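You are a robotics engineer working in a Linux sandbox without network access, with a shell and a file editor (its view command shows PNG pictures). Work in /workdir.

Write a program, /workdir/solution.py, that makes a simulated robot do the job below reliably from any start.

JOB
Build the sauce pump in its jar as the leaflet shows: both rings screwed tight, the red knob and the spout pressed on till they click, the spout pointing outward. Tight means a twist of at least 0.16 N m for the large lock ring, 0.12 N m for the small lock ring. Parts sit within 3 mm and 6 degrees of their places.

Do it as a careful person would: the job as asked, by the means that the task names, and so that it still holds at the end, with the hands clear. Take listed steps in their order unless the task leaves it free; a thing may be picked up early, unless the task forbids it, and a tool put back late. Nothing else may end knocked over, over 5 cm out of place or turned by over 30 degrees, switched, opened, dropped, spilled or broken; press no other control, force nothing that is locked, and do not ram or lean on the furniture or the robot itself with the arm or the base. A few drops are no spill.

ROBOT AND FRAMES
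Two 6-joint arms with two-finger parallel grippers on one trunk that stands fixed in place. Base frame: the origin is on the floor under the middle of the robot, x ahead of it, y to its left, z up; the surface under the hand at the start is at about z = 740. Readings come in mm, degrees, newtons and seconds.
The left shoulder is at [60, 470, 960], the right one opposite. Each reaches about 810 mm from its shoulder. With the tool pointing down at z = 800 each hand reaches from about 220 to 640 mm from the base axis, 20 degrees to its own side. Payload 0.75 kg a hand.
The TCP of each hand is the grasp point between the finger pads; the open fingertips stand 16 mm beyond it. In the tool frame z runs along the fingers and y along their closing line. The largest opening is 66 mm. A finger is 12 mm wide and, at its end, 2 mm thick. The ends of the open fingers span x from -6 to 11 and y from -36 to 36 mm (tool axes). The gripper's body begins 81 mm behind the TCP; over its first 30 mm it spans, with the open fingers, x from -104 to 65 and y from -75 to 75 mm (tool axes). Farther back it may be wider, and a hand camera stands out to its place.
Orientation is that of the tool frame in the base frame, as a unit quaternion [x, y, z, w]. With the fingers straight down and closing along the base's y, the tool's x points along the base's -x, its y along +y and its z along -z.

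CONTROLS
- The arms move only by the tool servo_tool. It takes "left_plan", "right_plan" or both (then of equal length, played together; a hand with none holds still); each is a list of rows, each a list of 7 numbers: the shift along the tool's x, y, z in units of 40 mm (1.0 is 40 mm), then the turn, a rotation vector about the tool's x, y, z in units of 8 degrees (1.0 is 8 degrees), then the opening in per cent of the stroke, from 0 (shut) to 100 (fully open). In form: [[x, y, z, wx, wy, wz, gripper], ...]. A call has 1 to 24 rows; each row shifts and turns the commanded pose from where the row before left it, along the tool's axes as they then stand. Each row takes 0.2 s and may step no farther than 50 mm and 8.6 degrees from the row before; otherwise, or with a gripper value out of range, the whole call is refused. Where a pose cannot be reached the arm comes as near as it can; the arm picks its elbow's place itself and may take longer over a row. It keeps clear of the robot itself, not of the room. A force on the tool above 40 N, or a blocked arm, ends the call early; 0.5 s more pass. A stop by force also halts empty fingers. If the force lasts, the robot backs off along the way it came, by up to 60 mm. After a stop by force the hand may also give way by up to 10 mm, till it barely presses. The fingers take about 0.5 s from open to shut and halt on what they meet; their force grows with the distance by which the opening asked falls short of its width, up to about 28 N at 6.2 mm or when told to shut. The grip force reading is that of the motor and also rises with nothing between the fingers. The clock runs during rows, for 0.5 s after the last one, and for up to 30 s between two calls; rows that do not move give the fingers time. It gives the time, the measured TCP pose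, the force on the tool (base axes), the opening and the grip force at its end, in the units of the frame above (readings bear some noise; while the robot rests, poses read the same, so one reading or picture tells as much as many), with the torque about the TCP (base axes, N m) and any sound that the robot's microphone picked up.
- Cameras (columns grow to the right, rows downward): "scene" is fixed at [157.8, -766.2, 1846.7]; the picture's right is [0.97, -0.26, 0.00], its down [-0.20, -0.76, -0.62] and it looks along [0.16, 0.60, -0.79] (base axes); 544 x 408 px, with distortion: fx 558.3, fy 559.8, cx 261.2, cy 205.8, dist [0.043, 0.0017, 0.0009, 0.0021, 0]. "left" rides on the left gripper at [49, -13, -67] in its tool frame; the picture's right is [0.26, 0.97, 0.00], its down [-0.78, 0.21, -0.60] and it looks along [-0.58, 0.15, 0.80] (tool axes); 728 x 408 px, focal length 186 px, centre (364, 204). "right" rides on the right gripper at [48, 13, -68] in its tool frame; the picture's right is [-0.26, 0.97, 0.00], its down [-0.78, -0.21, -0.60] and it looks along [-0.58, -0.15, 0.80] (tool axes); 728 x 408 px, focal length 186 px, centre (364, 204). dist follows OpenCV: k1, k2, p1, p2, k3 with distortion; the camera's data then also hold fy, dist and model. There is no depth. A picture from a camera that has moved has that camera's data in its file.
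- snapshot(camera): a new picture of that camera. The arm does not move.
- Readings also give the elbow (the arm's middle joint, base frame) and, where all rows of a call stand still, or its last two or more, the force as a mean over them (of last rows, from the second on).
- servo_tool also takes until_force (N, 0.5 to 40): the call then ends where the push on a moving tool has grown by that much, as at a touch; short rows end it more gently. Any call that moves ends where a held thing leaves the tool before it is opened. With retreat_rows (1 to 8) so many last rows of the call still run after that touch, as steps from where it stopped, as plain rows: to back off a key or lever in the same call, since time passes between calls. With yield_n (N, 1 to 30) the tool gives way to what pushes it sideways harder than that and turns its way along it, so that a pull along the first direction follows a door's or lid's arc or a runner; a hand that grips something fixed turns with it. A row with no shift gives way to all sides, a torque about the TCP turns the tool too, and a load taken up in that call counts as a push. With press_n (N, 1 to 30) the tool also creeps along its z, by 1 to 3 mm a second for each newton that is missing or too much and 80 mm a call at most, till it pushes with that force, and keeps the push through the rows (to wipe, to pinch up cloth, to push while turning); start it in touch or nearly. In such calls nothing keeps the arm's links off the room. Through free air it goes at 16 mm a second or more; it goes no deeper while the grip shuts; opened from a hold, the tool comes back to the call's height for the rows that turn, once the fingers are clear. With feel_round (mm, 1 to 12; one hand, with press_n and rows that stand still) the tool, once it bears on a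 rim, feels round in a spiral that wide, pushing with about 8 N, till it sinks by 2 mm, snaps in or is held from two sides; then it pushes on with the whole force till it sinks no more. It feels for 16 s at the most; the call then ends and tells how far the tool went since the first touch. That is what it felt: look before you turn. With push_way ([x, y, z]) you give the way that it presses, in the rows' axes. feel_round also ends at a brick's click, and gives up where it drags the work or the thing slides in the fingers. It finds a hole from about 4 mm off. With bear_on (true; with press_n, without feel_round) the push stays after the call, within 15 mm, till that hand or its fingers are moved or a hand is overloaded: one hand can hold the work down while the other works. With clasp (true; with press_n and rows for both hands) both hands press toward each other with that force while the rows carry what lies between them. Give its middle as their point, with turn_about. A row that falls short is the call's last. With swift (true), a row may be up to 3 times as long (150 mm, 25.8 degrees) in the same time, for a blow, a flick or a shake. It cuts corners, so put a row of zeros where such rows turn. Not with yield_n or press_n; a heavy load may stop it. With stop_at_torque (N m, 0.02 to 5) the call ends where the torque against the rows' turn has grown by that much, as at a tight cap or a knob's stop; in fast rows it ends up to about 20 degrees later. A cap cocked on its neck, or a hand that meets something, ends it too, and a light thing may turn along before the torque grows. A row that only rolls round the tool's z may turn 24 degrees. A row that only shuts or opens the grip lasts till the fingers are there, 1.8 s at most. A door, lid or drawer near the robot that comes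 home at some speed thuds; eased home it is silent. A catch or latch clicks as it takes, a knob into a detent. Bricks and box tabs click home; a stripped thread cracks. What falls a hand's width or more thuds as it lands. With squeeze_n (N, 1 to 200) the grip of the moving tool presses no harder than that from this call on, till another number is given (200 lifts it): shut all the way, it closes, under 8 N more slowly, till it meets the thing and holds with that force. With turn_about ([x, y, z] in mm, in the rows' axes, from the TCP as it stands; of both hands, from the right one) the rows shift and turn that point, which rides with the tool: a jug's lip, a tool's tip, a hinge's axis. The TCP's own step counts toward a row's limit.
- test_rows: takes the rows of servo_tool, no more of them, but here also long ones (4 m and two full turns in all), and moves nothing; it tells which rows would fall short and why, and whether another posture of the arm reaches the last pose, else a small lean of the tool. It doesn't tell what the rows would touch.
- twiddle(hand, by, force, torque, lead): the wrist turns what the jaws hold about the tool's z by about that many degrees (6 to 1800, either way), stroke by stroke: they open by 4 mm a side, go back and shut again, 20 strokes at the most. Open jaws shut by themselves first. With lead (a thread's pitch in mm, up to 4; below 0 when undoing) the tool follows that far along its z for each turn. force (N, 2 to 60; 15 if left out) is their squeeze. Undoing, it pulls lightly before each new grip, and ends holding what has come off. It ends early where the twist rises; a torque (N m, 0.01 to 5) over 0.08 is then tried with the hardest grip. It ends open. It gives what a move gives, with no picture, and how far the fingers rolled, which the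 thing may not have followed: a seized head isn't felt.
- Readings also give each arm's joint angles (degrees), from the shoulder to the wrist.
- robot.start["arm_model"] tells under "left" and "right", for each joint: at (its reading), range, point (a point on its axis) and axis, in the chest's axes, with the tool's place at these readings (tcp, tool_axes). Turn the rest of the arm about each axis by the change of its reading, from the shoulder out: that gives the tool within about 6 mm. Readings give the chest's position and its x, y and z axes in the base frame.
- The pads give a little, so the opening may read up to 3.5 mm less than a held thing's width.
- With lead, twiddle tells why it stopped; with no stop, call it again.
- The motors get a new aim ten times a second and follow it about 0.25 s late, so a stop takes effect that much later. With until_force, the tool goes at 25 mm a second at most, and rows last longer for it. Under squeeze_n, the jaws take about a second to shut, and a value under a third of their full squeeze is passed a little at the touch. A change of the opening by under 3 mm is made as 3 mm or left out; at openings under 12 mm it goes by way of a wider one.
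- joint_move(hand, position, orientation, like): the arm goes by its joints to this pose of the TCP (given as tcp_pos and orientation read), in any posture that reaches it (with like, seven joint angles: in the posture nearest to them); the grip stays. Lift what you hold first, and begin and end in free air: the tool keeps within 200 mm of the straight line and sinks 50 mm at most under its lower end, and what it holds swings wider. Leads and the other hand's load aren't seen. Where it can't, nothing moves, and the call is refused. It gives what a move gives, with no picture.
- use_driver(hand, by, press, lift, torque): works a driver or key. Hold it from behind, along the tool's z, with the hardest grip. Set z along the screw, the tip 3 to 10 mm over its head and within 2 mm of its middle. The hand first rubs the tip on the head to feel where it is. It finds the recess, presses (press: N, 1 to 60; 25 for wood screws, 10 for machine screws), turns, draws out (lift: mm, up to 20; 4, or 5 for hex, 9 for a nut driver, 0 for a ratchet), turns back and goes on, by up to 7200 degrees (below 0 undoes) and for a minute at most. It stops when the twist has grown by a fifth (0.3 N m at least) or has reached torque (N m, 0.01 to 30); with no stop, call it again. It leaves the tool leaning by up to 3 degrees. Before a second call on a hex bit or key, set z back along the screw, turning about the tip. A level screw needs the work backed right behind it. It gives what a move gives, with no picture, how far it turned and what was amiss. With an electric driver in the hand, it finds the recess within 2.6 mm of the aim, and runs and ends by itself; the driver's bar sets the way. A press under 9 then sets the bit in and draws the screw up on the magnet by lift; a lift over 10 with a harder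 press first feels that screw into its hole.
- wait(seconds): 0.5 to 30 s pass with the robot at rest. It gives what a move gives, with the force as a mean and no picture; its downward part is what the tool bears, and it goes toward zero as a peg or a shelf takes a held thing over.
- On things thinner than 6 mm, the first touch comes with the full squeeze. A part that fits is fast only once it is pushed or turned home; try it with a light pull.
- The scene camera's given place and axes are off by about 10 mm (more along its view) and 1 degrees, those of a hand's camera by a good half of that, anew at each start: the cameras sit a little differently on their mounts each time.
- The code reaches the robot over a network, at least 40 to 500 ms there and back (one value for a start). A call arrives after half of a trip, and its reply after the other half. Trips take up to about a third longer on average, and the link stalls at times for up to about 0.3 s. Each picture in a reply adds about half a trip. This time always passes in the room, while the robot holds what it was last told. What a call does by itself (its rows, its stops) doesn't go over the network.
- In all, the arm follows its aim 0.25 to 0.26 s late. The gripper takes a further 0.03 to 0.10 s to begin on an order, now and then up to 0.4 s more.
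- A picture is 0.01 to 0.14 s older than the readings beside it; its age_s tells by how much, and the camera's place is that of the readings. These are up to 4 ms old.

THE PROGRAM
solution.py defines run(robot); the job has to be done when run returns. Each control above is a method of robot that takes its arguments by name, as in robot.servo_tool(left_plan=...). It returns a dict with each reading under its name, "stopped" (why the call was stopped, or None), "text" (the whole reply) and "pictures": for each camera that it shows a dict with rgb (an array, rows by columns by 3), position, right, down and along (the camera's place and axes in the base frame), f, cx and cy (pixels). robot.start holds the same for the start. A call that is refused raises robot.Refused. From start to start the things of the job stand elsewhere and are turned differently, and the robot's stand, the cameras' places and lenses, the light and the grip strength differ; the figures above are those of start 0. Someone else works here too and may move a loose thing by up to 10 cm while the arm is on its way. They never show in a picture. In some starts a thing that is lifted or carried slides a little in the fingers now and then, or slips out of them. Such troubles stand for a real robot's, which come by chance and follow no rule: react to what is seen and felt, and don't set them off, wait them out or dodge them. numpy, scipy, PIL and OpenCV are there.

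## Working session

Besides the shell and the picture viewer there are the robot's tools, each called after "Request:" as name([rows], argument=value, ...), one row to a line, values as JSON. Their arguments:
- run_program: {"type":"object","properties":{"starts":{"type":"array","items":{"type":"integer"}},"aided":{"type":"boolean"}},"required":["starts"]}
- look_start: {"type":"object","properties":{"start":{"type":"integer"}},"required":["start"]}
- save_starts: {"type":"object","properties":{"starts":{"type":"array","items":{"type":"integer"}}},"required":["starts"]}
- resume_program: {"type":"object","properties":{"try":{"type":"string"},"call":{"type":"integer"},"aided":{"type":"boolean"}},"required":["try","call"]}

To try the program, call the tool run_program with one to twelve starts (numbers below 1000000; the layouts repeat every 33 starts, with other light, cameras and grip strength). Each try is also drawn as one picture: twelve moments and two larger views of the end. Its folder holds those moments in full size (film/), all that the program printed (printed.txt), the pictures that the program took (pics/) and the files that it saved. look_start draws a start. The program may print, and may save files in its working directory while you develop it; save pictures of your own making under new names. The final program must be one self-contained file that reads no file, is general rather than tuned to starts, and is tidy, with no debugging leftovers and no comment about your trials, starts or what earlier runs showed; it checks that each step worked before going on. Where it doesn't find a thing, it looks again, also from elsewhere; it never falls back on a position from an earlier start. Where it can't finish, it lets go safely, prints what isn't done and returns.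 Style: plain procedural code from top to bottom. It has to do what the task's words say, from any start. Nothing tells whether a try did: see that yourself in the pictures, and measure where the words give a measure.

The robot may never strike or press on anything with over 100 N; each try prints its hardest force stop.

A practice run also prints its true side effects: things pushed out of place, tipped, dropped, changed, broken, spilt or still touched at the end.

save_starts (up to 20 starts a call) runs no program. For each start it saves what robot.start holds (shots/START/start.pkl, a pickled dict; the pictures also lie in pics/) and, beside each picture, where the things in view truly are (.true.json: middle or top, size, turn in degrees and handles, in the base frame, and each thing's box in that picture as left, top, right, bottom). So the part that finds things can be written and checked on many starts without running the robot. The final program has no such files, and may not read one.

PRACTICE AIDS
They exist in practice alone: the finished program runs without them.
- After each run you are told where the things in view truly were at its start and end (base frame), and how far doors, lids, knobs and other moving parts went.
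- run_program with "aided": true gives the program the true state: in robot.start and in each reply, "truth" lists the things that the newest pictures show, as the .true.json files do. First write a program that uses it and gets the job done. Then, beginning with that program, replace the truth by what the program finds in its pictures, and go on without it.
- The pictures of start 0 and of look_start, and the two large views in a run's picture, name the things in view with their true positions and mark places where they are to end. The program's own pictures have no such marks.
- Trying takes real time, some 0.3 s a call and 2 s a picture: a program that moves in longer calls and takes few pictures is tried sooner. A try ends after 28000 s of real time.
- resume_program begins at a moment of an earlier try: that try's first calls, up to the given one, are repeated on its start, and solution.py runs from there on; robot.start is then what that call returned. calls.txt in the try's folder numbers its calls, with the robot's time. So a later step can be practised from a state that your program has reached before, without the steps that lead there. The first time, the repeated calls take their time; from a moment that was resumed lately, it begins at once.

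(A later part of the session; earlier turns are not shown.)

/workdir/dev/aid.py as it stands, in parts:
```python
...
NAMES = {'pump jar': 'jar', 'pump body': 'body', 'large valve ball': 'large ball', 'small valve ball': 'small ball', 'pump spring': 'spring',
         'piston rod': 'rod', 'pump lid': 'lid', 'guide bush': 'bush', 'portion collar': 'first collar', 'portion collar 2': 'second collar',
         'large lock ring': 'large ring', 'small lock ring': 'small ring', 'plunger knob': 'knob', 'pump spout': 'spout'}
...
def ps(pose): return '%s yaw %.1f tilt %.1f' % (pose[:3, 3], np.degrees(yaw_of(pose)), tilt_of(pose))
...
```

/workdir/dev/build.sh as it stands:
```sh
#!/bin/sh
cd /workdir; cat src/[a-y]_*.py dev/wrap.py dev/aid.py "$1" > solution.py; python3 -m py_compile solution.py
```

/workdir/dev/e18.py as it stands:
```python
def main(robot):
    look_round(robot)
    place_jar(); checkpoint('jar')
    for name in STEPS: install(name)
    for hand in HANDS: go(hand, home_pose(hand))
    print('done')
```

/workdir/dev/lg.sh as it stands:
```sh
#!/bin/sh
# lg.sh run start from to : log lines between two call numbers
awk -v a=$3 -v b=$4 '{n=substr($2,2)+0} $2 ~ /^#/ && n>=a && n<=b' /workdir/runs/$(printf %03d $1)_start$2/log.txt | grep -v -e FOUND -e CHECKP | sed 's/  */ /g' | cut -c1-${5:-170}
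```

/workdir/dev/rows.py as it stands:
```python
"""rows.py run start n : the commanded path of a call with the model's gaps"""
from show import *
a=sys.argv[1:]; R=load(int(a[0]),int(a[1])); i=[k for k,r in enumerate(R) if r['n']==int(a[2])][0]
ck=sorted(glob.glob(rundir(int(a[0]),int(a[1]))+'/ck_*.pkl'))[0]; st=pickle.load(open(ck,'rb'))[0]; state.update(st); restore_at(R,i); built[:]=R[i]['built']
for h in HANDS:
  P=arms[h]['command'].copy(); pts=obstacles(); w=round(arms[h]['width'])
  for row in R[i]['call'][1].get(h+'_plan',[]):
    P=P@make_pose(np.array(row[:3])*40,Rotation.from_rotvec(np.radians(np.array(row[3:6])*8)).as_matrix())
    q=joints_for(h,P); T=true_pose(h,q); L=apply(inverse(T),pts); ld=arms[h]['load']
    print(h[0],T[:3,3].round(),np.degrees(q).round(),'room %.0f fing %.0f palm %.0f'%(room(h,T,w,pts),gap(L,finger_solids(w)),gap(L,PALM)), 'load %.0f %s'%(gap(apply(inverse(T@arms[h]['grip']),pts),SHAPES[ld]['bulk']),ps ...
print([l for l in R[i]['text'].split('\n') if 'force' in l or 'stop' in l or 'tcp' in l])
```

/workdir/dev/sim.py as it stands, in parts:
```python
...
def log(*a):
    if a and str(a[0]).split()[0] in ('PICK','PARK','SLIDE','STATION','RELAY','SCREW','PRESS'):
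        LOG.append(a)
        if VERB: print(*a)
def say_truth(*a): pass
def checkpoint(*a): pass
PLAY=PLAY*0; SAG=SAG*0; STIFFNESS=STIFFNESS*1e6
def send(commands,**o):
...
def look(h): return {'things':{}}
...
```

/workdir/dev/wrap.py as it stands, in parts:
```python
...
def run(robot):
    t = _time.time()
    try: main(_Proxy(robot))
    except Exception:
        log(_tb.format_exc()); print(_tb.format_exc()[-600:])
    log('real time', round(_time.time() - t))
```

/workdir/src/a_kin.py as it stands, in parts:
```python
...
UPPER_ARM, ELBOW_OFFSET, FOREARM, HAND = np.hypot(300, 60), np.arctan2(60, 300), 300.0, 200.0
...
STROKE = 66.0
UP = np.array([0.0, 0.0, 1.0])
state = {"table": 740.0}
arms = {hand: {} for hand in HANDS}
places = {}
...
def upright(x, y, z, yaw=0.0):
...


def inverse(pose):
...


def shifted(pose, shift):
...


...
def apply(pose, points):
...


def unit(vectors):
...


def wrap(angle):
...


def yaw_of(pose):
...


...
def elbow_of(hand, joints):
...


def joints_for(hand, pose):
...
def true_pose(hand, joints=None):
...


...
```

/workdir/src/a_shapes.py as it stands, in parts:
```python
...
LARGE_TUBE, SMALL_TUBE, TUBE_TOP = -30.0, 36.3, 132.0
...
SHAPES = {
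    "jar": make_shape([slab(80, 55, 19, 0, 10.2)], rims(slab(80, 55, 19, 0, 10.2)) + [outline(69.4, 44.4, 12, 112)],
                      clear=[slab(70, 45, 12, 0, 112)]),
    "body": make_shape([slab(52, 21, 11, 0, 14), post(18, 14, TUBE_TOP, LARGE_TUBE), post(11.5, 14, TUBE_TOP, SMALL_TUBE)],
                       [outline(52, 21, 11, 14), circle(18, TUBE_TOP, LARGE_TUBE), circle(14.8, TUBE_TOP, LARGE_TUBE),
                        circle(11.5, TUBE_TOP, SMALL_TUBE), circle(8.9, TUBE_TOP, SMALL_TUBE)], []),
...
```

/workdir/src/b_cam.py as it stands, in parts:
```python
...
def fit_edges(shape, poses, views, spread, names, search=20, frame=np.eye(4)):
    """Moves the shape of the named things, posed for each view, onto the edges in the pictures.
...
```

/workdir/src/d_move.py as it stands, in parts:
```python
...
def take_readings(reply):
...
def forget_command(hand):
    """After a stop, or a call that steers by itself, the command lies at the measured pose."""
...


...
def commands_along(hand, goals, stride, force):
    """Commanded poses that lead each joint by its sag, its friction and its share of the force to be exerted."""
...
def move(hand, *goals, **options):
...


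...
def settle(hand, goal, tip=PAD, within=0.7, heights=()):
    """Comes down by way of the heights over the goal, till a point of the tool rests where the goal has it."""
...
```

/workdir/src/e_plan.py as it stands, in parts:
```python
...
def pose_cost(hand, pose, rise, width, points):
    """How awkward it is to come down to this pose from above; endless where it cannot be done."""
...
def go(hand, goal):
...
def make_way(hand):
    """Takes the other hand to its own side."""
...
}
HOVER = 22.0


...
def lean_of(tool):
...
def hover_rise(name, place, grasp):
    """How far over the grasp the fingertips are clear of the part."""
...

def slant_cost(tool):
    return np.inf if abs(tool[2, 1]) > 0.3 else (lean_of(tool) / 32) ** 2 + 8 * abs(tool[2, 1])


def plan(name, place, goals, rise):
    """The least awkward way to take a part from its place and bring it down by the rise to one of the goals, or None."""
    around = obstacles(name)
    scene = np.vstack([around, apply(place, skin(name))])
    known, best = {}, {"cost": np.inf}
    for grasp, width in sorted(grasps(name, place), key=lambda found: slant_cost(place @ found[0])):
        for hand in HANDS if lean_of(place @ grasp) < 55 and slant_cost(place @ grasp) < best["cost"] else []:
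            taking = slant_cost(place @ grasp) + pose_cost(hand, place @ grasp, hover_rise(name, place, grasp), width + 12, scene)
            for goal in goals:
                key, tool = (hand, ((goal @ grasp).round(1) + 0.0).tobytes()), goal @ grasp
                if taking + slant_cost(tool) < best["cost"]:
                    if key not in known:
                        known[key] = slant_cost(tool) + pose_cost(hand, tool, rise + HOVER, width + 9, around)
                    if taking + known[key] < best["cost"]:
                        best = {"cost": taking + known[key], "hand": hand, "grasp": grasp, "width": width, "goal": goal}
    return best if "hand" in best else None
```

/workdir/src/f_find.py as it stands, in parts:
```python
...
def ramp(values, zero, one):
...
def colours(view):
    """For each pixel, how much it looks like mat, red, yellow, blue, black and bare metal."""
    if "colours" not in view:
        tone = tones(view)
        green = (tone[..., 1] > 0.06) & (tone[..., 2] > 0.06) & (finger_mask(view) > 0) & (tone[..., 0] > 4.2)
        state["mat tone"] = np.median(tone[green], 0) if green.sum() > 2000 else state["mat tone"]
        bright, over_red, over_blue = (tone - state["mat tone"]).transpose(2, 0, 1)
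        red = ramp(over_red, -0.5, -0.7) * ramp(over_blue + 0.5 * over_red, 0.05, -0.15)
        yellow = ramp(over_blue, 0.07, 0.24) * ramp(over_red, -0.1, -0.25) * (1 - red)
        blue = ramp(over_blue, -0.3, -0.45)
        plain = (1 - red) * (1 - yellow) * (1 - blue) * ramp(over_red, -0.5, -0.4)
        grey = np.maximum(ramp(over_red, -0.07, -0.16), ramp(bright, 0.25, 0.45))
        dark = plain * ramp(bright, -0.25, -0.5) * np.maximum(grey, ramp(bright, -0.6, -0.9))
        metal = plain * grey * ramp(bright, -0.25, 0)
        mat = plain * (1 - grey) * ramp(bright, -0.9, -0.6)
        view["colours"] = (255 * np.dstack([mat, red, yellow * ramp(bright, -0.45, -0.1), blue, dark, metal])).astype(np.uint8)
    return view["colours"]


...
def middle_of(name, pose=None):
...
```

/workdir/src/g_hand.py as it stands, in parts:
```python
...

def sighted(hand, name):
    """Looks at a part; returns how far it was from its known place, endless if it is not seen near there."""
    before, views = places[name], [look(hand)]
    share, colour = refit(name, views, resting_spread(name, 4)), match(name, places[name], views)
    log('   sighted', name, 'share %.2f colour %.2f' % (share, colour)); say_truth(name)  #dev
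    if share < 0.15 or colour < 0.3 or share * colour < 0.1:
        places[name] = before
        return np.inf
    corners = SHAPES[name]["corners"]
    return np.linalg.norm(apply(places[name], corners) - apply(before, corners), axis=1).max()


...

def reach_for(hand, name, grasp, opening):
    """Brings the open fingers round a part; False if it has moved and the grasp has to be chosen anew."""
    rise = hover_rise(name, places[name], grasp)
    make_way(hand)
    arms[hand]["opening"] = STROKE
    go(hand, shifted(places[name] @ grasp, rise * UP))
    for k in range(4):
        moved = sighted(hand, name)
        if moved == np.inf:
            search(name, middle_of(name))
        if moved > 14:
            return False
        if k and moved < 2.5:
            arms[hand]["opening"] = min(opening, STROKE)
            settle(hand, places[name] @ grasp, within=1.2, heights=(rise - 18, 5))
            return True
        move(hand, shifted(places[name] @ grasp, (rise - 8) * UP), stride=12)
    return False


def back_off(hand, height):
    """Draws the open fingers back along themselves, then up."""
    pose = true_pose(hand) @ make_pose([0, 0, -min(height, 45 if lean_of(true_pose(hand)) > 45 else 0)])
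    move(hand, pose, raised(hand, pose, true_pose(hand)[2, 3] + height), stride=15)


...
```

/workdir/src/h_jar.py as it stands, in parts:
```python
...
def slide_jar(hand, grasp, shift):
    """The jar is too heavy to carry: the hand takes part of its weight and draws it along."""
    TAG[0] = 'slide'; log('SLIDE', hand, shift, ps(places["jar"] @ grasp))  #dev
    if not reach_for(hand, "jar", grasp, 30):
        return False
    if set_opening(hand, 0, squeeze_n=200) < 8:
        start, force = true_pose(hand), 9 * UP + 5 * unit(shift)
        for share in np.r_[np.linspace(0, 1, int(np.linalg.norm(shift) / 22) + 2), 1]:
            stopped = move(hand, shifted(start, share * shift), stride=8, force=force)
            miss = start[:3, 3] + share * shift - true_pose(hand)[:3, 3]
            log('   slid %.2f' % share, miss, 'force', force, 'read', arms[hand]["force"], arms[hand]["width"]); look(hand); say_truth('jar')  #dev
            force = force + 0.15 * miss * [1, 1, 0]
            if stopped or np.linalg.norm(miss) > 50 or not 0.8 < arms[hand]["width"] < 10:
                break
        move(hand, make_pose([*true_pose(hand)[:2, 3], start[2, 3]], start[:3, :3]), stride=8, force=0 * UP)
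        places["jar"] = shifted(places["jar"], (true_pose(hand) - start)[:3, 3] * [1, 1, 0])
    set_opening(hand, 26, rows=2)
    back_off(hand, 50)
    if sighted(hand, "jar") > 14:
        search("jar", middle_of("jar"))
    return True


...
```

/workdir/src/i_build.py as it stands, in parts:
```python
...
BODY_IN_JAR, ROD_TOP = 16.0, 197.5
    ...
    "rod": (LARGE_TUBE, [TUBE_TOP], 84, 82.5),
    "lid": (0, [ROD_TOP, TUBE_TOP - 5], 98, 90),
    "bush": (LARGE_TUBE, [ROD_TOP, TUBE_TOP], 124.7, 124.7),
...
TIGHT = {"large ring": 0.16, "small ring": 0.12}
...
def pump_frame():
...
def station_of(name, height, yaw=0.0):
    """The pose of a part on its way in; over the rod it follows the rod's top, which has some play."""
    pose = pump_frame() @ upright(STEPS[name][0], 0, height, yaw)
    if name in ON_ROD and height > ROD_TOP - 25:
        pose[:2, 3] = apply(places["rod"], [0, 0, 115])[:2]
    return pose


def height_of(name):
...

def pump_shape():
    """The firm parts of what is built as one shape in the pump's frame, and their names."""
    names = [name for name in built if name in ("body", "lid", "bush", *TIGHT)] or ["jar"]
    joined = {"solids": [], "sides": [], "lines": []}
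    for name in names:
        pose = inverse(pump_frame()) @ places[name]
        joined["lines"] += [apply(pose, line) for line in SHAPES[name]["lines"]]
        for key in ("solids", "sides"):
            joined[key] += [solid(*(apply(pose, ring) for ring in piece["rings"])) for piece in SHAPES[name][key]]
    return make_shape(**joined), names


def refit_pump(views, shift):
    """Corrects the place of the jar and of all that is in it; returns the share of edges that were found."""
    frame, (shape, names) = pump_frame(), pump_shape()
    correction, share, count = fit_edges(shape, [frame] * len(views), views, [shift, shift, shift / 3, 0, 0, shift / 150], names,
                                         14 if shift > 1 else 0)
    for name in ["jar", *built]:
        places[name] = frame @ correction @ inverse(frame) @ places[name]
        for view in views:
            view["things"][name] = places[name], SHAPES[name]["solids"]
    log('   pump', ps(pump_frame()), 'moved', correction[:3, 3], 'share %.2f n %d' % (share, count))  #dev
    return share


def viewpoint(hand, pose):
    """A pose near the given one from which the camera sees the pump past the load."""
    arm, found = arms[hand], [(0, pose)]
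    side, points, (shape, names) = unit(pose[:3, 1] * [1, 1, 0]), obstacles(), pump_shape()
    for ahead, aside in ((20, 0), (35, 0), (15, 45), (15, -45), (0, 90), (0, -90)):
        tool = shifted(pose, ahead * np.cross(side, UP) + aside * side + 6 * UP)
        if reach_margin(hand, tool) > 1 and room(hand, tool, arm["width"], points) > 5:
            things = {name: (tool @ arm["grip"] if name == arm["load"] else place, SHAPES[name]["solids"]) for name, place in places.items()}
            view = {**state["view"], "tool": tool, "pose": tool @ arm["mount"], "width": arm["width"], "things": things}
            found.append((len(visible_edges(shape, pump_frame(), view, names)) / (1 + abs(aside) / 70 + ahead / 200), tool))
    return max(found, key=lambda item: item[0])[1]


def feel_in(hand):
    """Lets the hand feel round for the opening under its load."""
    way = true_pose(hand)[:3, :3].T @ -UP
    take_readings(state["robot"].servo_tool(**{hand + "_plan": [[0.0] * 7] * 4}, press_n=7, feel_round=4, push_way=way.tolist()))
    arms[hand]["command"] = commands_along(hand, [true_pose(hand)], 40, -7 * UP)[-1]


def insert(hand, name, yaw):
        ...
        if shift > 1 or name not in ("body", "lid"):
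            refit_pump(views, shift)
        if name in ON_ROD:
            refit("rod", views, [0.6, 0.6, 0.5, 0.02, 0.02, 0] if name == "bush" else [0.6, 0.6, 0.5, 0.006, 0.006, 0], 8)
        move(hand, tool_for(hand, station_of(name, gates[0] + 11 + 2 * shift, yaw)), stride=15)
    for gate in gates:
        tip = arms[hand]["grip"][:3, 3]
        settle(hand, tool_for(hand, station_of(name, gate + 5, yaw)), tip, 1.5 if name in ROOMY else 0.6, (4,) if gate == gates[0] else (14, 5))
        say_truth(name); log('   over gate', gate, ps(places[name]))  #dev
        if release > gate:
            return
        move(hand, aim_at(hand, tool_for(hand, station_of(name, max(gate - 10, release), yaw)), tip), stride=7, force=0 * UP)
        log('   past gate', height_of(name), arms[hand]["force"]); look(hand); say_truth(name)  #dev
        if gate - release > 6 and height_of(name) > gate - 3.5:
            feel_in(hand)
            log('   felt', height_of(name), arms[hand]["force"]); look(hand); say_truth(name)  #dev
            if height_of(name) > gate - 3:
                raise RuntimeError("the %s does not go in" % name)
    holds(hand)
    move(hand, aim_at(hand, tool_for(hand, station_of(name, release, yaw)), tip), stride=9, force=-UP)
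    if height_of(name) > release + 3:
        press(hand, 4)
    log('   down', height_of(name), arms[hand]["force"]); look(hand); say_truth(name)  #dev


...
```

```bash
cd /workdir; python3 - <<'E'
p='src/f_find.py'; s=open(p).read()
s=s.replace("yellow * ramp(bright, -0.45, -0.1), blue","yellow, blue")
open(p,'w').write(s)

p='src/g_hand.py'; s=open(p).read()
s=s.replace("if share < 0.15 or colour < 0.3 or share * colour < 0.1:","if share < (0.2 if colour > 0.55 else 0.38):")
s=s.replace('''    corners = SHAPES[name]["corners"]
    return np.linalg.norm(apply(places[name], corners) - apply(before, corners), axis=1).max()
''','''    return distance_from(name, before)
''')
s=s.replace('''def sighted(hand, name):''','''def distance_from(name, pose):
    corners = SHAPES[name]["corners"]
    return np.linalg.norm(apply(places[name], corners) - apply(pose, corners), axis=1).max()


def sighted(hand, name):''')
old=s[s.index('def reach_for'):s.index('def back_off')]
new='''def reach_for(hand, name, grasp, opening):
    """Brings the open fingers round a part; False if it has moved and the grasp has to be chosen anew."""
    rise, planned = hover_rise(name, places[name], grasp), places[name]
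    make_way(hand)
    arms[hand]["opening"] = STROKE
    go(hand, shifted(planned @ grasp, rise * UP))
    for k in range(4):
        moved = sighted(hand, name)
        if moved == np.inf:
            search(name, middle_of(name))
        if distance_from(name, planned) > 14:
            return False
        if moved == np.inf:
            make_way(hand)
            go(hand, shifted(places[name] @ grasp, rise * UP))
        if moved == np.inf or k and moved < 2.5:
            arms[hand]["opening"] = min(opening, STROKE)
            settle(hand, places[name] @ grasp, within=1.2, heights=(rise - 18, 5))
            return True
        move(hand, shifted(places[name] @ grasp, (rise - 8) * UP), stride=12)
    return False


'''
s=s.replace(old,new)
open(p,'w').write(s)

p='src/e_plan.py'; s=open(p).read()
s=s.replace('''def slant_cost(tool):
    return np.inf if abs(tool[2, 1]) > 0.3 else (lean_of(tool) / 32) ** 2 + 8 * abs(tool[2, 1])
''','''def slant_cost(tool):
    return np.inf if abs(tool[2, 1]) > 0.3 else (lean_of(tool) / 32) ** 2 + 8 * abs(tool[2, 1])


def weight_cost(hand, tool, name):
    """Far out, the shoulder cannot lift the arm together with a heavy part."""
    points = np.array([elbow_of(hand, joints_for(hand, tool)), tool[:3, 3] - HAND * tool[:3, 2], tool[:3, 3]])
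    moment = np.linalg.norm((points - arms[hand]["shoulder"])[:, :2], axis=1) @ [0.77, 0.7, 0.28 + WEIGHTS.get(name, 0.05)]
    return np.inf if moment > 1015 else (moment / 965) ** 40
''')
s=s.replace("HOVER = 22.0\n","WEIGHTS = {\"body\": 0.44, \"large ring\": 0.22, \"lid\": 0.17}\nHOVER = 22.0\n")
s=s.replace('''            taking = slant_cost(place @ grasp) + pose_cost(hand, place @ grasp, hover_rise(name, place, grasp), width + 12, scene)
''','''            taking = slant_cost(place @ grasp) + weight_cost(hand, place @ grasp, name)
            taking += pose_cost(hand, place @ grasp, hover_rise(name, place, grasp), width + 12, scene)
''')
s=s.replace("known[key] = slant_cost(tool) + pose_cost(hand, tool, rise + HOVER, width + 9, around)","known[key] = slant_cost(tool) + weight_cost(hand, tool, name) + pose_cost(hand, tool, rise + HOVER, width + 9, around)")
open(p,'w').write(s)

p='src/i_build.py'; s=open(p).read()
s=s.replace('"lid": (0, [ROD_TOP, TUBE_TOP - 5], 98, 90),','"lid": (0, [ROD_TOP, TUBE_TOP - 5, 97], 90, 90),')
s=s.replace('''        pose[:2, 3] = apply(places["rod"], [0, 0, 115])[:2]
''','''        pose[:2, 3] = apply(places["rod"], [0, 0, 115])[:2]
    if name == "lid" and height < 110:
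        pose = upright(*places["jar"][:2, 3], pose[2, 3], yaw_of(pose) + wrap(2 * (yaw_of(places["jar"]) - yaw_of(pose))) / 2)
''')
s=s.replace('''def pump_shape():
    """The firm parts of what is built as one shape in the pump's frame, and their names."""
    names = [name for name in built if name in ("body", "lid", "bush", *TIGHT)] or ["jar"]
''','''def pump_shape(*more):
    """The tubes and what sits fast on them as one shape in the pump's frame, and the names of these parts."""
    names = [name for name in built if name in ("body", "bush", *TIGHT, *more)] or ["jar"]
''')
old=s[s.index('def refit_pump'):s.index('def viewpoint')]
new='''def refit_pump(views, shift):
    """Corrects the place of the jar and of all that is in it; returns the share of edges that were found."""
    shares = []
    for (shape, names), spread, search in ((pump_shape("lid"), shift, 14), (pump_shape(), 1, 0)):
        frame = pump_frame()
        correction, share, count = fit_edges(shape, [frame] * len(views), views, [spread, spread, spread / 3, 0, 0, spread / 80], names, search)
        for name in ["jar", *built]:
            places[name] = frame @ correction @ inverse(frame) @ places[name]
            for view in views:
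                view["things"][name] = places[name], SHAPES[name]["solids"]
        shares.append(share)
        log('   pump', ps(pump_frame()), 'moved', correction[:3, 3], 'share %.2f n %d' % (share, count))  #dev
    return shares[0]


'''
s=s.replace(old,new)
s=s.replace('''    take_readings(state["robot"].servo_tool(**{hand + "_plan": [[0.0] * 7] * 4}, press_n=7, feel_round=4, push_way=way.tolist()))
    arms[hand]["command"] = commands_along(hand, [true_pose(hand)], 40, -7 * UP)[-1]
''','''    take_readings(state["robot"].servo_tool(**{hand + "_plan": [[0.0] * 7] * 4}, press_n=7, feel_round=4, push_way=way.tolist()))
    forget_command(hand)
''')
s=s.replace("say_truth(name); log('   over gate', gate, ps(places[name]))  #dev","say_gate(name, hand, gate)  #dev")
s=s.replace("log('   past gate', height_of(name), arms[hand][\"force\"]); look(hand); say_truth(name)  #dev","log('   past gate %.1f' % height_of(name), arms[hand][\"force\"])  #dev")
s=s.replace("log('   down', height_of(name), arms[hand][\"force\"]); look(hand); say_truth(name)  #dev","log('   down %.1f' % height_of(name), arms[hand][\"force\"]); say_truth(name)  #dev")
s=s.replace("log('   felt', height_of(name), arms[hand][\"force\"]); look(hand); say_truth(name)  #dev","log('   felt %.1f' % height_of(name), arms[hand][\"force\"]); say_truth(name)  #dev")
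open(p,'w').write(s)

p='src/h_jar.py'; s=open(p).read()
s=s.replace("; look(hand); say_truth('jar')  #dev","  #dev")
open(p,'w').write(s)

p='dev/aid.py'; s=open(p).read()
s+='''def truth_of(m):
    ts = [_T[n] for n in _T if NAMES.get(n) == m or 'collar' in m and 'collar' in n]
    return min(ts, key=lambda t: np.linalg.norm(t['centre'] - middle_of(m))) if ts else None
def say_truth(*names):
    for m in names:
        t = truth_of(m) if m in places else next((_T[n] for n in _T if NAMES.get(n) == m), None)
        if t: log('      truth', m, t['centre'], 'yaw', t['yaw'], 'tilt', t['tilt'])
def say_gate(name, hand, gate):
    t, b = truth_of(name), truth_of('body' if built else 'jar')
    if not (t and b): return log('   GATE', name, gate)
    B = upright(*b['centre'][:2], 756, np.radians(b['yaw']))
    if np.cos(yaw_of(B) - yaw_of(pump_frame())) < 0: B = B @ upright(0, 0, 0, np.pi)
    m = apply(inverse(pump_frame()) @ places[name], (31, 0, 33) if name == 'spout' else SHAPES[name]['middle'])
    e = np.array(t['centre']) - apply(B, m); y = unit(true_pose(hand)[:3, 1] * [1, 1, 0])
    log('   GATE', name, gate, 'err', np.array([e @ np.cross(y, UP), e @ y, e[2]]), 'tilt', t['tilt'], 'lean %.0f' % (lean_of(true_pose(hand)) * -np.sign(true_pose(hand)[2, 0])))
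'''
open(p,'w').write(s)
p='dev/sim.py'; s=open(p).read()
s=s.replace("def checkpoint(*a): pass","def checkpoint(*a): pass\ndef say_gate(*a): pass")
open(p,'w').write(s)
E
grep -n "held from" runs/035_start103/log.txt | head -1 | cut -c1-600; dev/par.sh dev/sim.py 104 99 | cut -c1-200;  python3 dev/sim.py 104 -v | head -12
```

```text
284: 416.4 #326    >> servo_tool stopped in row 4 (right hand): it sank and bears again, or is held from two sides; the commanded pose is now the measured one ['the right tool went since the first touch: [-1.8, 1.4, -17.4]', 'stopped in row 4 (right hand): it sank and bears again, or is held from two sides; the commanded pose is now the measured one']
99 18s [327.  61.] parks [] relays [] arcs [320, 240] hard [] 
104 42s [318. -24.] parks ['knob', 'second collar', 'spout'] relays ['spout'] arcs [320, 260] hard [] 
STATION [318.   -24.   741.96] ['knob', 'second collar'] right
PICK knob right cost 5.2 [311.35 -74.76 762.7 ] yaw -105.0 tilt 180.0
PARK knob [ 345. -300.  740.] yaw -45.0 tilt 0.0
STATION [318.   -24.   741.96] ['second collar'] right
PICK second collar right cost 5.7 [342.78  -4.98 760.44] yaw -90.0 tilt 180.0
PARK second collar [ 345. -225.  740.] yaw -90.0 tilt 0.0
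STATION [318.   -24.   741.96] [] right
SLIDE right [-165.99    0.19   -0.  ] [440.49 -24.47 847.14] yaw -90.0 tilt 168.0
PICK body left cost 10.1 [596.85 168.81 868.67] yaw 148.7 tilt 147.0
PICK large ball right cost 9.0 [546.48 -44.77 761.01] yaw -135.0 tilt 156.0
PICK small ball right cost 6.4 [ 283.18 -219.01  759.43] yaw -105.0 tilt 180.0
PICK spring right cost 12.3 [623.1  -56.69 783.77] yaw -150.0 tilt 139.0
```

```bash
cd /workdir; dev/build.sh dev/e18.py; sed -i 's/print(_tb.format_exc()\[-600:\])/print(_tb.format_exc().splitlines()[-1][:200])/' dev/wrap.py;  dev/build.sh dev/e18.py
```

```text
(no output)
```

Request:
run_program(starts=[99,100,102,103,104,106,107,108], aided=true)

```text
start 99: the program ran to its end; ended at 378 s after 200 calls; force stops 1, the hardest at 46 N; side effects: sp lid is still touched; picture: runs/036_start99/film.png
truly, at the start (base frame, mm): pump jar middle [326.0, 63.0, 796.0], turned -179.0 degrees; pump body middle [553.0, 246.0, 806.0], turned -177.0 degrees; large valve ball middle [491.0, -47.0, 749.0], turned -145.0 degrees; small valve ball middle [345.0, -59.0, 747.0], turned 137.0 degrees; pump spring middle [559.0, 462.0, 762.0], turned -37.0 degrees; piston rod middle [482.0, 350.0, 798.0], turned 99.0 degrees; pump lid middle [322.0, 214.0, 751.0], turned -93.0 degrees; guide bush middle [326.0, 357.0, 751.0], turned -18.0 degrees; portion collar middle [317.0, -120.0, 745.0], turned -129.0 degrees; portion collar middle [259.0, -238.0, 745.0], turned 151.0 degrees; large lock ring middle [582.0, -180.0, 754.0], turned -37.0 degrees; small lock ring middle [380.0, -142.0, 747.0], turned -59.0 degrees; plunger knob middle [594.0, -111.0, 751.0], turned 93.0 degrees; pump spout middle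 [529.0, -1.0, 751.0], turned 6.0 degrees; drying block middle [505.0, -170.0, 750.0], turned -90.0 degrees; wooden grip middle [430.0, 460.0, 780.0], turned 90.0 degrees
truly, at the end (base frame, mm): pump jar middle [326.0, 63.0, 796.0], turned -179.0 degrees; pump body middle [327.0, 72.0, 824.0], turned -179.0 degrees; piston rod middle [344.0, 114.0, 913.0], turned 64.0 degrees; pump lid middle [322.0, 46.0, 903.0], turned 178.0 degrees; guide bush middle [326.0, 357.0, 751.0], turned -18.0 degrees; portion collar middle [317.0, -120.0, 745.0], turned -129.0 degrees; portion collar middle [259.0, -238.0, 745.0], turned 151.0 degrees; large lock ring middle [582.0, -180.0, 754.0], turned -37.0 degrees; small lock ring middle [380.0, -142.0, 747.0], turned -59.0 degrees; plunger knob middle [594.0, -111.0, 751.0], turned 93.0 degrees; pump spout middle [529.0, -1.0, 751.0], turned 6.0 degrees; drying block middle [505.0, -170.0, 750.0], turned -90.0 degrees; drip tray middle [490.0, -685.0, 750.0], turned -90.0 degrees; sauce pump leaflet middle [749.0, -13.0, 873.0], turned -86.0 degrees; wooden grip middle [430.0, 460.0, 780.0], turned 90.0 degrees
RuntimeError: the lid does not go in

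start 100: the program ran to its end; ended at 393 s after 268 calls; force stops 0; side effects: sp gland is still touched; sp gland does not stay where it was left; picture: runs/036_start100/film.png
truly, at the start (base frame, mm): pump jar middle [552.0, 120.0, 796.0], turned -8.0 degrees; pump body middle [491.0, 304.0, 806.0], turned 130.0 degrees; large valve ball middle [274.0, 25.0, 749.0], turned -22.0 degrees; small valve ball middle [344.0, 131.0, 747.0], turned 34.0 degrees; pump spring middle [534.0, 497.0, 762.0], turned -32.0 degrees; piston rod middle [467.0, 441.0, 798.0], turned 73.0 degrees; pump lid middle [341.0, 247.0, 751.0], turned -176.0 degrees; guide bush middle [590.0, 319.0, 751.0], turned 125.0 degrees; portion collar middle [569.0, 216.0, 745.0], turned -167.0 degrees; portion collar middle [467.0, -39.0, 745.0], turned -139.0 degrees; large lock ring middle [390.0, -156.0, 754.0], turned 15.0 degrees; small lock ring middle [354.0, 53.0, 747.0], turned -144.0 degrees; plunger knob middle [431.0, -225.0, 751.0], turned -82.0 degrees; pump spout middle [351.0, -60.0, 751.0], turned -103.0 degrees; drying block middle [555.0, -120.0, 750.0], turned -90.0 degrees
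truly, at the end (base frame, mm): pump jar middle [360.0, 99.0, 796.0], turned -8.0 degrees; pump body middle [360.0, 98.0, 822.0], turned 172.0 degrees; piston rod middle [391.0, 94.0, 896.0], turned 50.0 degrees; pump lid middle [360.0, 98.0, 857.0], turned 172.0 degrees; guide bush middle [592.0, 318.0, 752.0], turned 124.0 degrees; portion collar middle [569.0, 216.0, 745.0], turned -167.0 degrees; portion collar middle [467.0, -39.0, 745.0], turned -139.0 degrees; large lock ring middle [390.0, -156.0, 754.0], turned 15.0 degrees; small lock ring middle [293.0, -163.0, 747.0], turned 111.0 degrees; plunger knob middle [431.0, -225.0, 751.0], turned -82.0 degrees; pump spout middle [351.0, -60.0, 751.0], turned -103.0 degrees; wooden grip middle [480.0, 510.0, 780.0], turned 90.0 degrees; end knob middle [390.0, 530.0, 750.0], turned 90.0 degrees; three-armed stem middle [562.0, 610.0, 812.0], turned -90.0 degrees; sauce pump leaflet middle [771.0, 37.0, 873.0], turned -85.0 degrees; heat guard middle [410.0, 620.0, 747.0], turned 90.0 degrees
RuntimeError: the bush is not in the fingers

start 102: the program ran to its end; ended at 119 s after 59 calls; force stops 0; side effects: none; picture: runs/036_start102/film.png
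truly, at the start (base frame, mm): pump jar middle [517.0, 24.0, 796.0], turned 75.0 degrees; pump body middle [526.0, 247.0, 806.0], turned 18.0 degrees; large valve ball middle [561.0, -177.0, 749.0], turned -23.0 degrees; small valve ball middle [281.0, 21.0, 758.0], turned -63.0 degrees; pump spring middle [610.0, 334.0, 762.0], turned -87.0 degrees; piston rod middle [422.0, 239.0, 798.0], turned 117.0 degrees; pump lid middle [316.0, 263.0, 751.0], turned -89.0 degrees; guide bush middle [340.0, 391.0, 751.0], turned 6.0 degrees; portion collar middle [363.0, -19.0, 745.0], turned -62.0 degrees; portion collar middle [291.0, 22.0, 745.0], turned 160.0 degrees; large lock ring middle [422.0, -255.0, 754.0], turned -16.0 degrees; small lock ring middle [370.0, -83.0, 747.0], turned 12.0 degrees; plunger knob middle [326.0, -274.0, 751.0], turned -38.0 degrees; pump spout middle [376.0, 80.0, 751.0], turned -98.0 degrees; drying block middle [505.0, -170.0, 750.0], turned -90.0 degrees; wooden grip middle [430.0, 460.0, 780.0], turned 90.0 degrees
truly, at the end (base frame, mm): pump jar middle [517.0, 24.0, 796.0], turned 75.0 degrees; pump body middle [526.0, 247.0, 806.0], turned 18.0 degrees; large valve ball middle [561.0, -177.0, 749.0], turned -23.0 degrees; small valve ball middle [281.0, 21.0, 758.0], turned -63.0 degrees; pump spring middle [610.0, 334.0, 762.0], turned -87.0 degrees; piston rod middle [422.0, 239.0, 798.0], turned 117.0 degrees; pump lid middle [316.0, 263.0, 751.0], turned -89.0 degrees; guide bush middle [340.0, 391.0, 751.0], turned 6.0 degrees; portion collar middle [363.0, -19.0, 745.0], turned -62.0 degrees; portion collar middle [291.0, 22.0, 745.0], turned 160.0 degrees; large lock ring middle [422.0, -255.0, 754.0], turned -16.0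 degrees; small lock ring middle [370.0, -83.0, 747.0], turned 12.0 degrees; plunger knob middle [326.0, -274.0, 751.0], turned -38.0 degrees; pump spout middle [383.0, 26.0, 751.0], turned -71.0 degrees; wooden grip middle [430.0, 460.0, 780.0], turned 90.0 degrees; end knob middle [340.0, 480.0, 750.0], turned 90.0 degrees
RuntimeError: the right hand was stopped: stopped in row 6 (right hand): the held thing left the tool; the commanded pose is now the measured one

start 103: the program ran to its end; ended at 509 s after 355 calls; force stops 1, the hardest at 46 N; side effects: sp ring is still touched; sp nut is still touched; sp piston is still touched; picture: runs/036_start103/film.png
truly, at the start (base frame, mm): pump jar middle [448.0, -56.0, 796.0], turned -86.0 degrees; pump body middle [588.0, 223.0, 806.0], turned 172.0 degrees; large valve ball middle [492.0, -177.0, 749.0], turned 134.0 degrees; small valve ball middle [606.0, -313.0, 747.0], turned 139.0 degrees; pump spring middle [385.0, 299.0, 762.0], turned 57.0 degrees; piston rod middle [491.0, 253.0, 798.0], turned 119.0 degrees; pump lid middle [365.0, 140.0, 751.0], turned -91.0 degrees; guide bush middle [409.0, -182.0, 751.0], turned -166.0 degrees; portion collar middle [501.0, 74.0, 745.0], turned 53.0 degrees; portion collar middle [318.0, -62.0, 745.0], turned -90.0 degrees; large lock ring middle [639.0, -102.0, 754.0], turned 3.0 degrees; small lock ring middle [602.0, -159.0, 747.0], turned 90.0 degrees; plunger knob middle [337.0, -174.0, 751.0], turned 143.0 degrees; pump spout middle [579.0, 51.0, 751.0], turned 84.0 degrees; wooden grip middle [480.0, 360.0, 780.0], turned 90.0 degrees; end knob middle [390.0, 380.0, 750.0], turned 90.0 degrees
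truly, at the end (base frame, mm): pump jar middle [320.0, -45.0, 796.0], turned -86.0 degrees; pump body middle [321.0, -44.0, 823.0], turned 94.0 degrees; small valve ball middle [321.0, -9.0, 849.0], turned -164.0 degrees; piston rod middle [327.0, -73.0, 898.0], turned 40.0 degrees; pump lid middle [321.0, -44.0, 858.0], turned 94.0 degrees; guide bush middle [326.0, -73.0, 894.0], turned -74.0 degrees; portion collar middle [501.0, 74.0, 745.0], turned 53.0 degrees; portion collar middle [380.0, -269.0, 745.0], turned 89.0 degrees; large lock ring middle [325.0, -74.0, 889.0], turned -44.0 degrees; small lock ring middle [304.0, -39.0, 907.0], turned -81.0 degrees; pump spout middle [579.0, 51.0, 751.0], turned 84.0 degrees; end knob middle [390.0, 380.0, 750.0], turned 90.0 degrees; wooden grip middle [480.0, 360.0, 780.0], turned 90.0 degrees; three-armed stem middle [562.0, 460.0, 812.0], turned -90.0 degrees; drying block middle [555.0, -270.0, 750.0], turned -90.0 degrees
 [ 0.39 -0.    0.92]].

start 104: the program ran to its end; ended at 731 s after 398 calls; force stops 0; side effects: none; picture: runs/036_start104/film.png
truly, at the start (base frame, mm): pump jar middle [485.0, -20.0, 796.0], turned -90.0 degrees; pump body middle [605.0, 145.0, 806.0], turned -76.0 degrees; large valve ball middle [550.0, -38.0, 749.0], turned -169.0 degrees; small valve ball middle [284.0, -218.0, 747.0], turned -153.0 degrees; pump spring middle [629.0, -48.0, 762.0], turned 132.0 degrees; piston rod middle [507.0, 285.0, 798.0], turned 59.0 degrees; pump lid middle [357.0, 162.0, 751.0], turned -76.0 degrees; guide bush middle [512.0, 144.0, 751.0], turned -2.0 degrees; portion collar middle [506.0, -300.0, 745.0], turned -42.0 degrees; portion collar middle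 [343.0, -4.0, 745.0], turned -89.0 degrees; large lock ring middle [420.0, -219.0, 754.0], turned -95.0 degrees; small lock ring middle [403.0, -140.0, 747.0], turned -172.0 degrees; plunger knob middle [312.0, -73.0, 751.0], turned 172.0 degrees; pump spout middle [732.0, -301.0, 751.0], turned -138.0 degrees; drying block middle [606.0, -196.0, 750.0], turned -89.0 degrees; wooden grip middle [480.0, 410.0, 780.0], turned 90.0 degrees
truly, at the end (base frame, mm): pump jar middle [315.0, -20.0, 796.0], turned -91.0 degrees; pump body middle [314.0, -19.0, 822.0], turned -91.0 degrees; piston rod middle [315.0, 11.0, 896.0], turned 27.0 degrees; pump lid middle [314.0, -19.0, 857.0], turned -91.0 degrees; guide bush middle [315.0, 11.0, 892.0], turned -81.0 degrees; portion collar middle [506.0, -300.0, 745.0], turned -42.0 degrees; portion collar middle [345.0, -223.0, 745.0], turned -179.0 degrees; large lock ring middle [315.0, 11.0, 888.0], turned -112.0 degrees; small lock ring middle [403.0, -140.0, 747.0], turned -172.0 degrees; plunger knob middle [347.0, -297.0, 751.0], turned 128.0 degrees; pump spout middle [732.0, -301.0, 751.0], turned -138.0 degrees; end knob middle [390.0, 430.0, 750.0], turned 90.0 degrees; wooden grip middle [480.0, 410.0, 780.0], turned 90.0 degrees; heat guard middle [410.0, 520.0, 747.0], turned 90.0 degrees; drying block middle [606.0, -196.0, 750.0], turned -89.0 degrees; knurled nut middle [345.0, 650.0, 747.0], turned 90.0 degrees
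RuntimeError: the small ring is not to be seen

start 106: the program ran to its end; ended at 633 s after 430 calls; force stops 0; side effects: none; picture: runs/036_start106/film.png
truly, at the start (base frame, mm): pump jar middle [517.0, -19.0, 796.0], turned 68.0 degrees; pump body middle [571.0, 235.0, 806.0], turned -86.0 degrees; large valve ball middle [367.0, -225.0, 749.0], turned 60.0 degrees; small valve ball middle [408.0, -40.0, 747.0], turned 31.0 degrees; pump spring middle [547.0, 325.0, 762.0], turned -80.0 degrees; piston rod middle [411.0, 316.0, 798.0], turned 120.0 degrees; pump lid middle [469.0, 182.0, 751.0], turned -94.0 degrees; guide bush middle [308.0, 243.0, 751.0], turned -78.0 degrees; portion collar middle [370.0, 30.0, 745.0], turned 174.0 degrees; portion collar middle [294.0, 110.0, 745.0], turned -169.0 degrees; large lock ring middle [381.0, -150.0, 754.0], turned 12.0 degrees; small lock ring middle [727.0, -315.0, 747.0], turned 65.0 degrees; plunger knob middle [280.0, -163.0, 751.0], turned 57.0 degrees; pump spout middle [621.0, -163.0, 751.0], turned 140.0 degrees; wooden grip middle [480.0, 410.0, 780.0], turned 90.0 degrees; end knob middle [390.0, 430.0, 750.0], turned 90.0 degrees
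truly, at the end (base frame, mm): pump jar middle [339.0, -12.0, 796.0], turned 72.0 degrees; pump body middle [339.0, -11.0, 822.0], turned -109.0 degrees; piston rod middle [349.0, 18.0, 896.0], turned 100.0 degrees; pump lid middle [339.0, -11.0, 857.0], turned -108.0 degrees; guide bush middle [349.0, 18.0, 892.0], turned -77.0 degrees; portion collar middle [372.0, 195.0, 745.0], turned -121.0 degrees; portion collar middle [294.0, 110.0, 745.0], turned -169.0 degrees; large lock ring middle [349.0, 17.0, 888.0], turned -160.0 degrees; small lock ring middle [727.0, -315.0, 747.0], turned 65.0 degrees; plunger knob middle [280.0, -163.0, 751.0], turned 57.0 degrees; pump spout middle [621.0, -163.0, 751.0], turned 140.0 degrees; end knob middle [390.0, 430.0, 750.0], turned 90.0 degrees; wooden grip middle [480.0, 410.0, 780.0], turned 90.0 degrees; drying block middle [555.0, -220.0, 750.0], turned -90.0 degrees; heat guard middle [410.0, 520.0, 747.0], turned 90.0 degrees; knurled nut middle [345.0, 650.0, 747.0], turned 90.0 degrees
RuntimeError: the small ring is not to be seen

start 107: the program ran to its end; ended at 114 s after 57 calls; force stops 0; side effects: none; picture: runs/036_start107/film.png
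truly, at the start (base frame, mm): pump jar middle [436.0, 43.0, 796.0], turned -93.0 degrees; pump body middle [316.0, 378.0, 806.0], turned -50.0 degrees; large valve ball middle [468.0, 232.0, 749.0], turned -56.0 degrees; small valve ball middle [425.0, -306.0, 747.0], turned 173.0 degrees; pump spring middle [561.0, 369.0, 762.0], turned -110.0 degrees; piston rod middle [484.0, 323.0, 798.0], turned 83.0 degrees; pump lid middle [350.0, 225.0, 751.0], turned -93.0 degrees; guide bush middle [313.0, 94.0, 751.0], turned -160.0 degrees; portion collar middle [585.0, 185.0, 745.0], turned -66.0 degrees; portion collar middle [257.0, -165.0, 745.0], turned 164.0 degrees; large lock ring middle [390.0, -137.0, 754.0], turned -27.0 degrees; small lock ring middle [313.0, -80.0, 747.0], turned -176.0 degrees; plunger knob middle [392.0, -245.0, 751.0], turned -111.0 degrees; pump spout middle [586.0, -77.0, 751.0], turned 115.0 degrees; drying block middle [505.0, -170.0, 750.0], turned -90.0 degrees
truly, at the end (base frame, mm): pump jar middle [436.0, 43.0, 796.0], turned -93.0 degrees; pump body middle [316.0, 378.0, 806.0], turned -50.0 degrees; large valve ball middle [468.0, 232.0, 749.0], turned -56.0 degrees; pump spring middle [561.0, 369.0, 762.0], turned -110.0 degrees; piston rod middle [484.0, 323.0, 798.0], turned 83.0 degrees; pump lid middle [350.0, 225.0, 751.0], turned -93.0 degrees; guide bush middle [313.0, 94.0, 751.0], turned -160.0 degrees; portion collar middle [585.0, 185.0, 745.0], turned -66.0 degrees; portion collar middle [257.0, -165.0, 745.0], turned 164.0 degrees; large lock ring middle [390.0, -137.0, 754.0], turned -27.0 degrees; small lock ring middle [313.0, -80.0, 747.0], turned -176.0 degrees; plunger knob middle [392.0, -245.0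, 751.0], turned -111.0 degrees; pump spout middle [586.0, -77.0, 751.0], turned 115.0 degrees; wooden grip middle [430.0, 460.0, 780.0], turned 90.0 degrees; end knob middle [340.0, 480.0, 750.0], turned 90.0 degrees; heat guard middle [360.0, 570.0, 747.0], turned 90.0 degrees
RuntimeError: the bush is not in the fingers

start 108: the program ran to its end; ended at 511 s after 309 calls; force stops 0; side effects: none; picture: runs/036_start108/film.png
truly, at the start (base frame, mm): pump jar middle [595.0, 57.0, 796.0], turned 93.0 degrees; pump body middle [617.0, 433.0, 806.0], turned -36.0 degrees; large valve ball middle [495.0, 100.0, 749.0], turned 29.0 degrees; small valve ball middle [472.0, 48.0, 747.0], turned -122.0 degrees; pump spring middle [311.0, 249.0, 762.0], turned 105.0 degrees; piston rod middle [541.0, 317.0, 798.0], turned 113.0 degrees; pump lid middle [401.0, 185.0, 751.0], turned -92.0 degrees; guide bush middle [307.0, -26.0, 751.0], turned -174.0 degrees; portion collar middle [447.0, -274.0, 745.0], turned 102.0 degrees; portion collar middle [570.0, 216.0, 745.0], turned 33.0 degrees; large lock ring middle [384.0, -100.0, 754.0], turned 25.0 degrees; small lock ring middle [380.0, 44.0, 747.0], turned 14.0 degrees; plunger knob middle [680.0, -251.0, 751.0], turned -148.0 degrees; pump spout middle [628.0, -151.0, 751.0], turned 74.0 degrees; drying block middle [555.0, -170.0, 750.0], turned -90.0 degrees
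truly, at the end (base frame, mm): pump jar middle [321.0, 24.0, 796.0], turned 93.0 degrees; pump body middle [320.0, 25.0, 822.0], turned -87.0 degrees; piston rod middle [318.0, 55.0, 896.0], turned 86.0 degrees; pump lid middle [424.0, 240.0, 751.0], turned -46.0 degrees; guide bush middle [314.0, -185.0, 751.0], turned 171.0 degrees; portion collar middle [447.0, -274.0, 745.0], turned 102.0 degrees; portion collar middle [570.0, 216.0, 745.0], turned 33.0 degrees; large lock ring middle [384.0, -100.0, 754.0], turned 25.0 degrees; small lock ring middle [404.0, -199.0, 747.0], turned 44.0 degrees; plunger knob middle [680.0, -251.0, 751.0], turned -148.0 degrees; pump spout middle [628.0, -151.0, 751.0], turned 74.0 degrees; wooden grip middle [480.0, 460.0, 780.0], turned 90.0 degrees; drying block middle [555.0, -170.0, 750.0], turned -90.0 degrees; sauce pump leaflet middle [820.0, 17.0, 873.0], turned -89.0 degrees
RuntimeError: no clear way for the left hand
```

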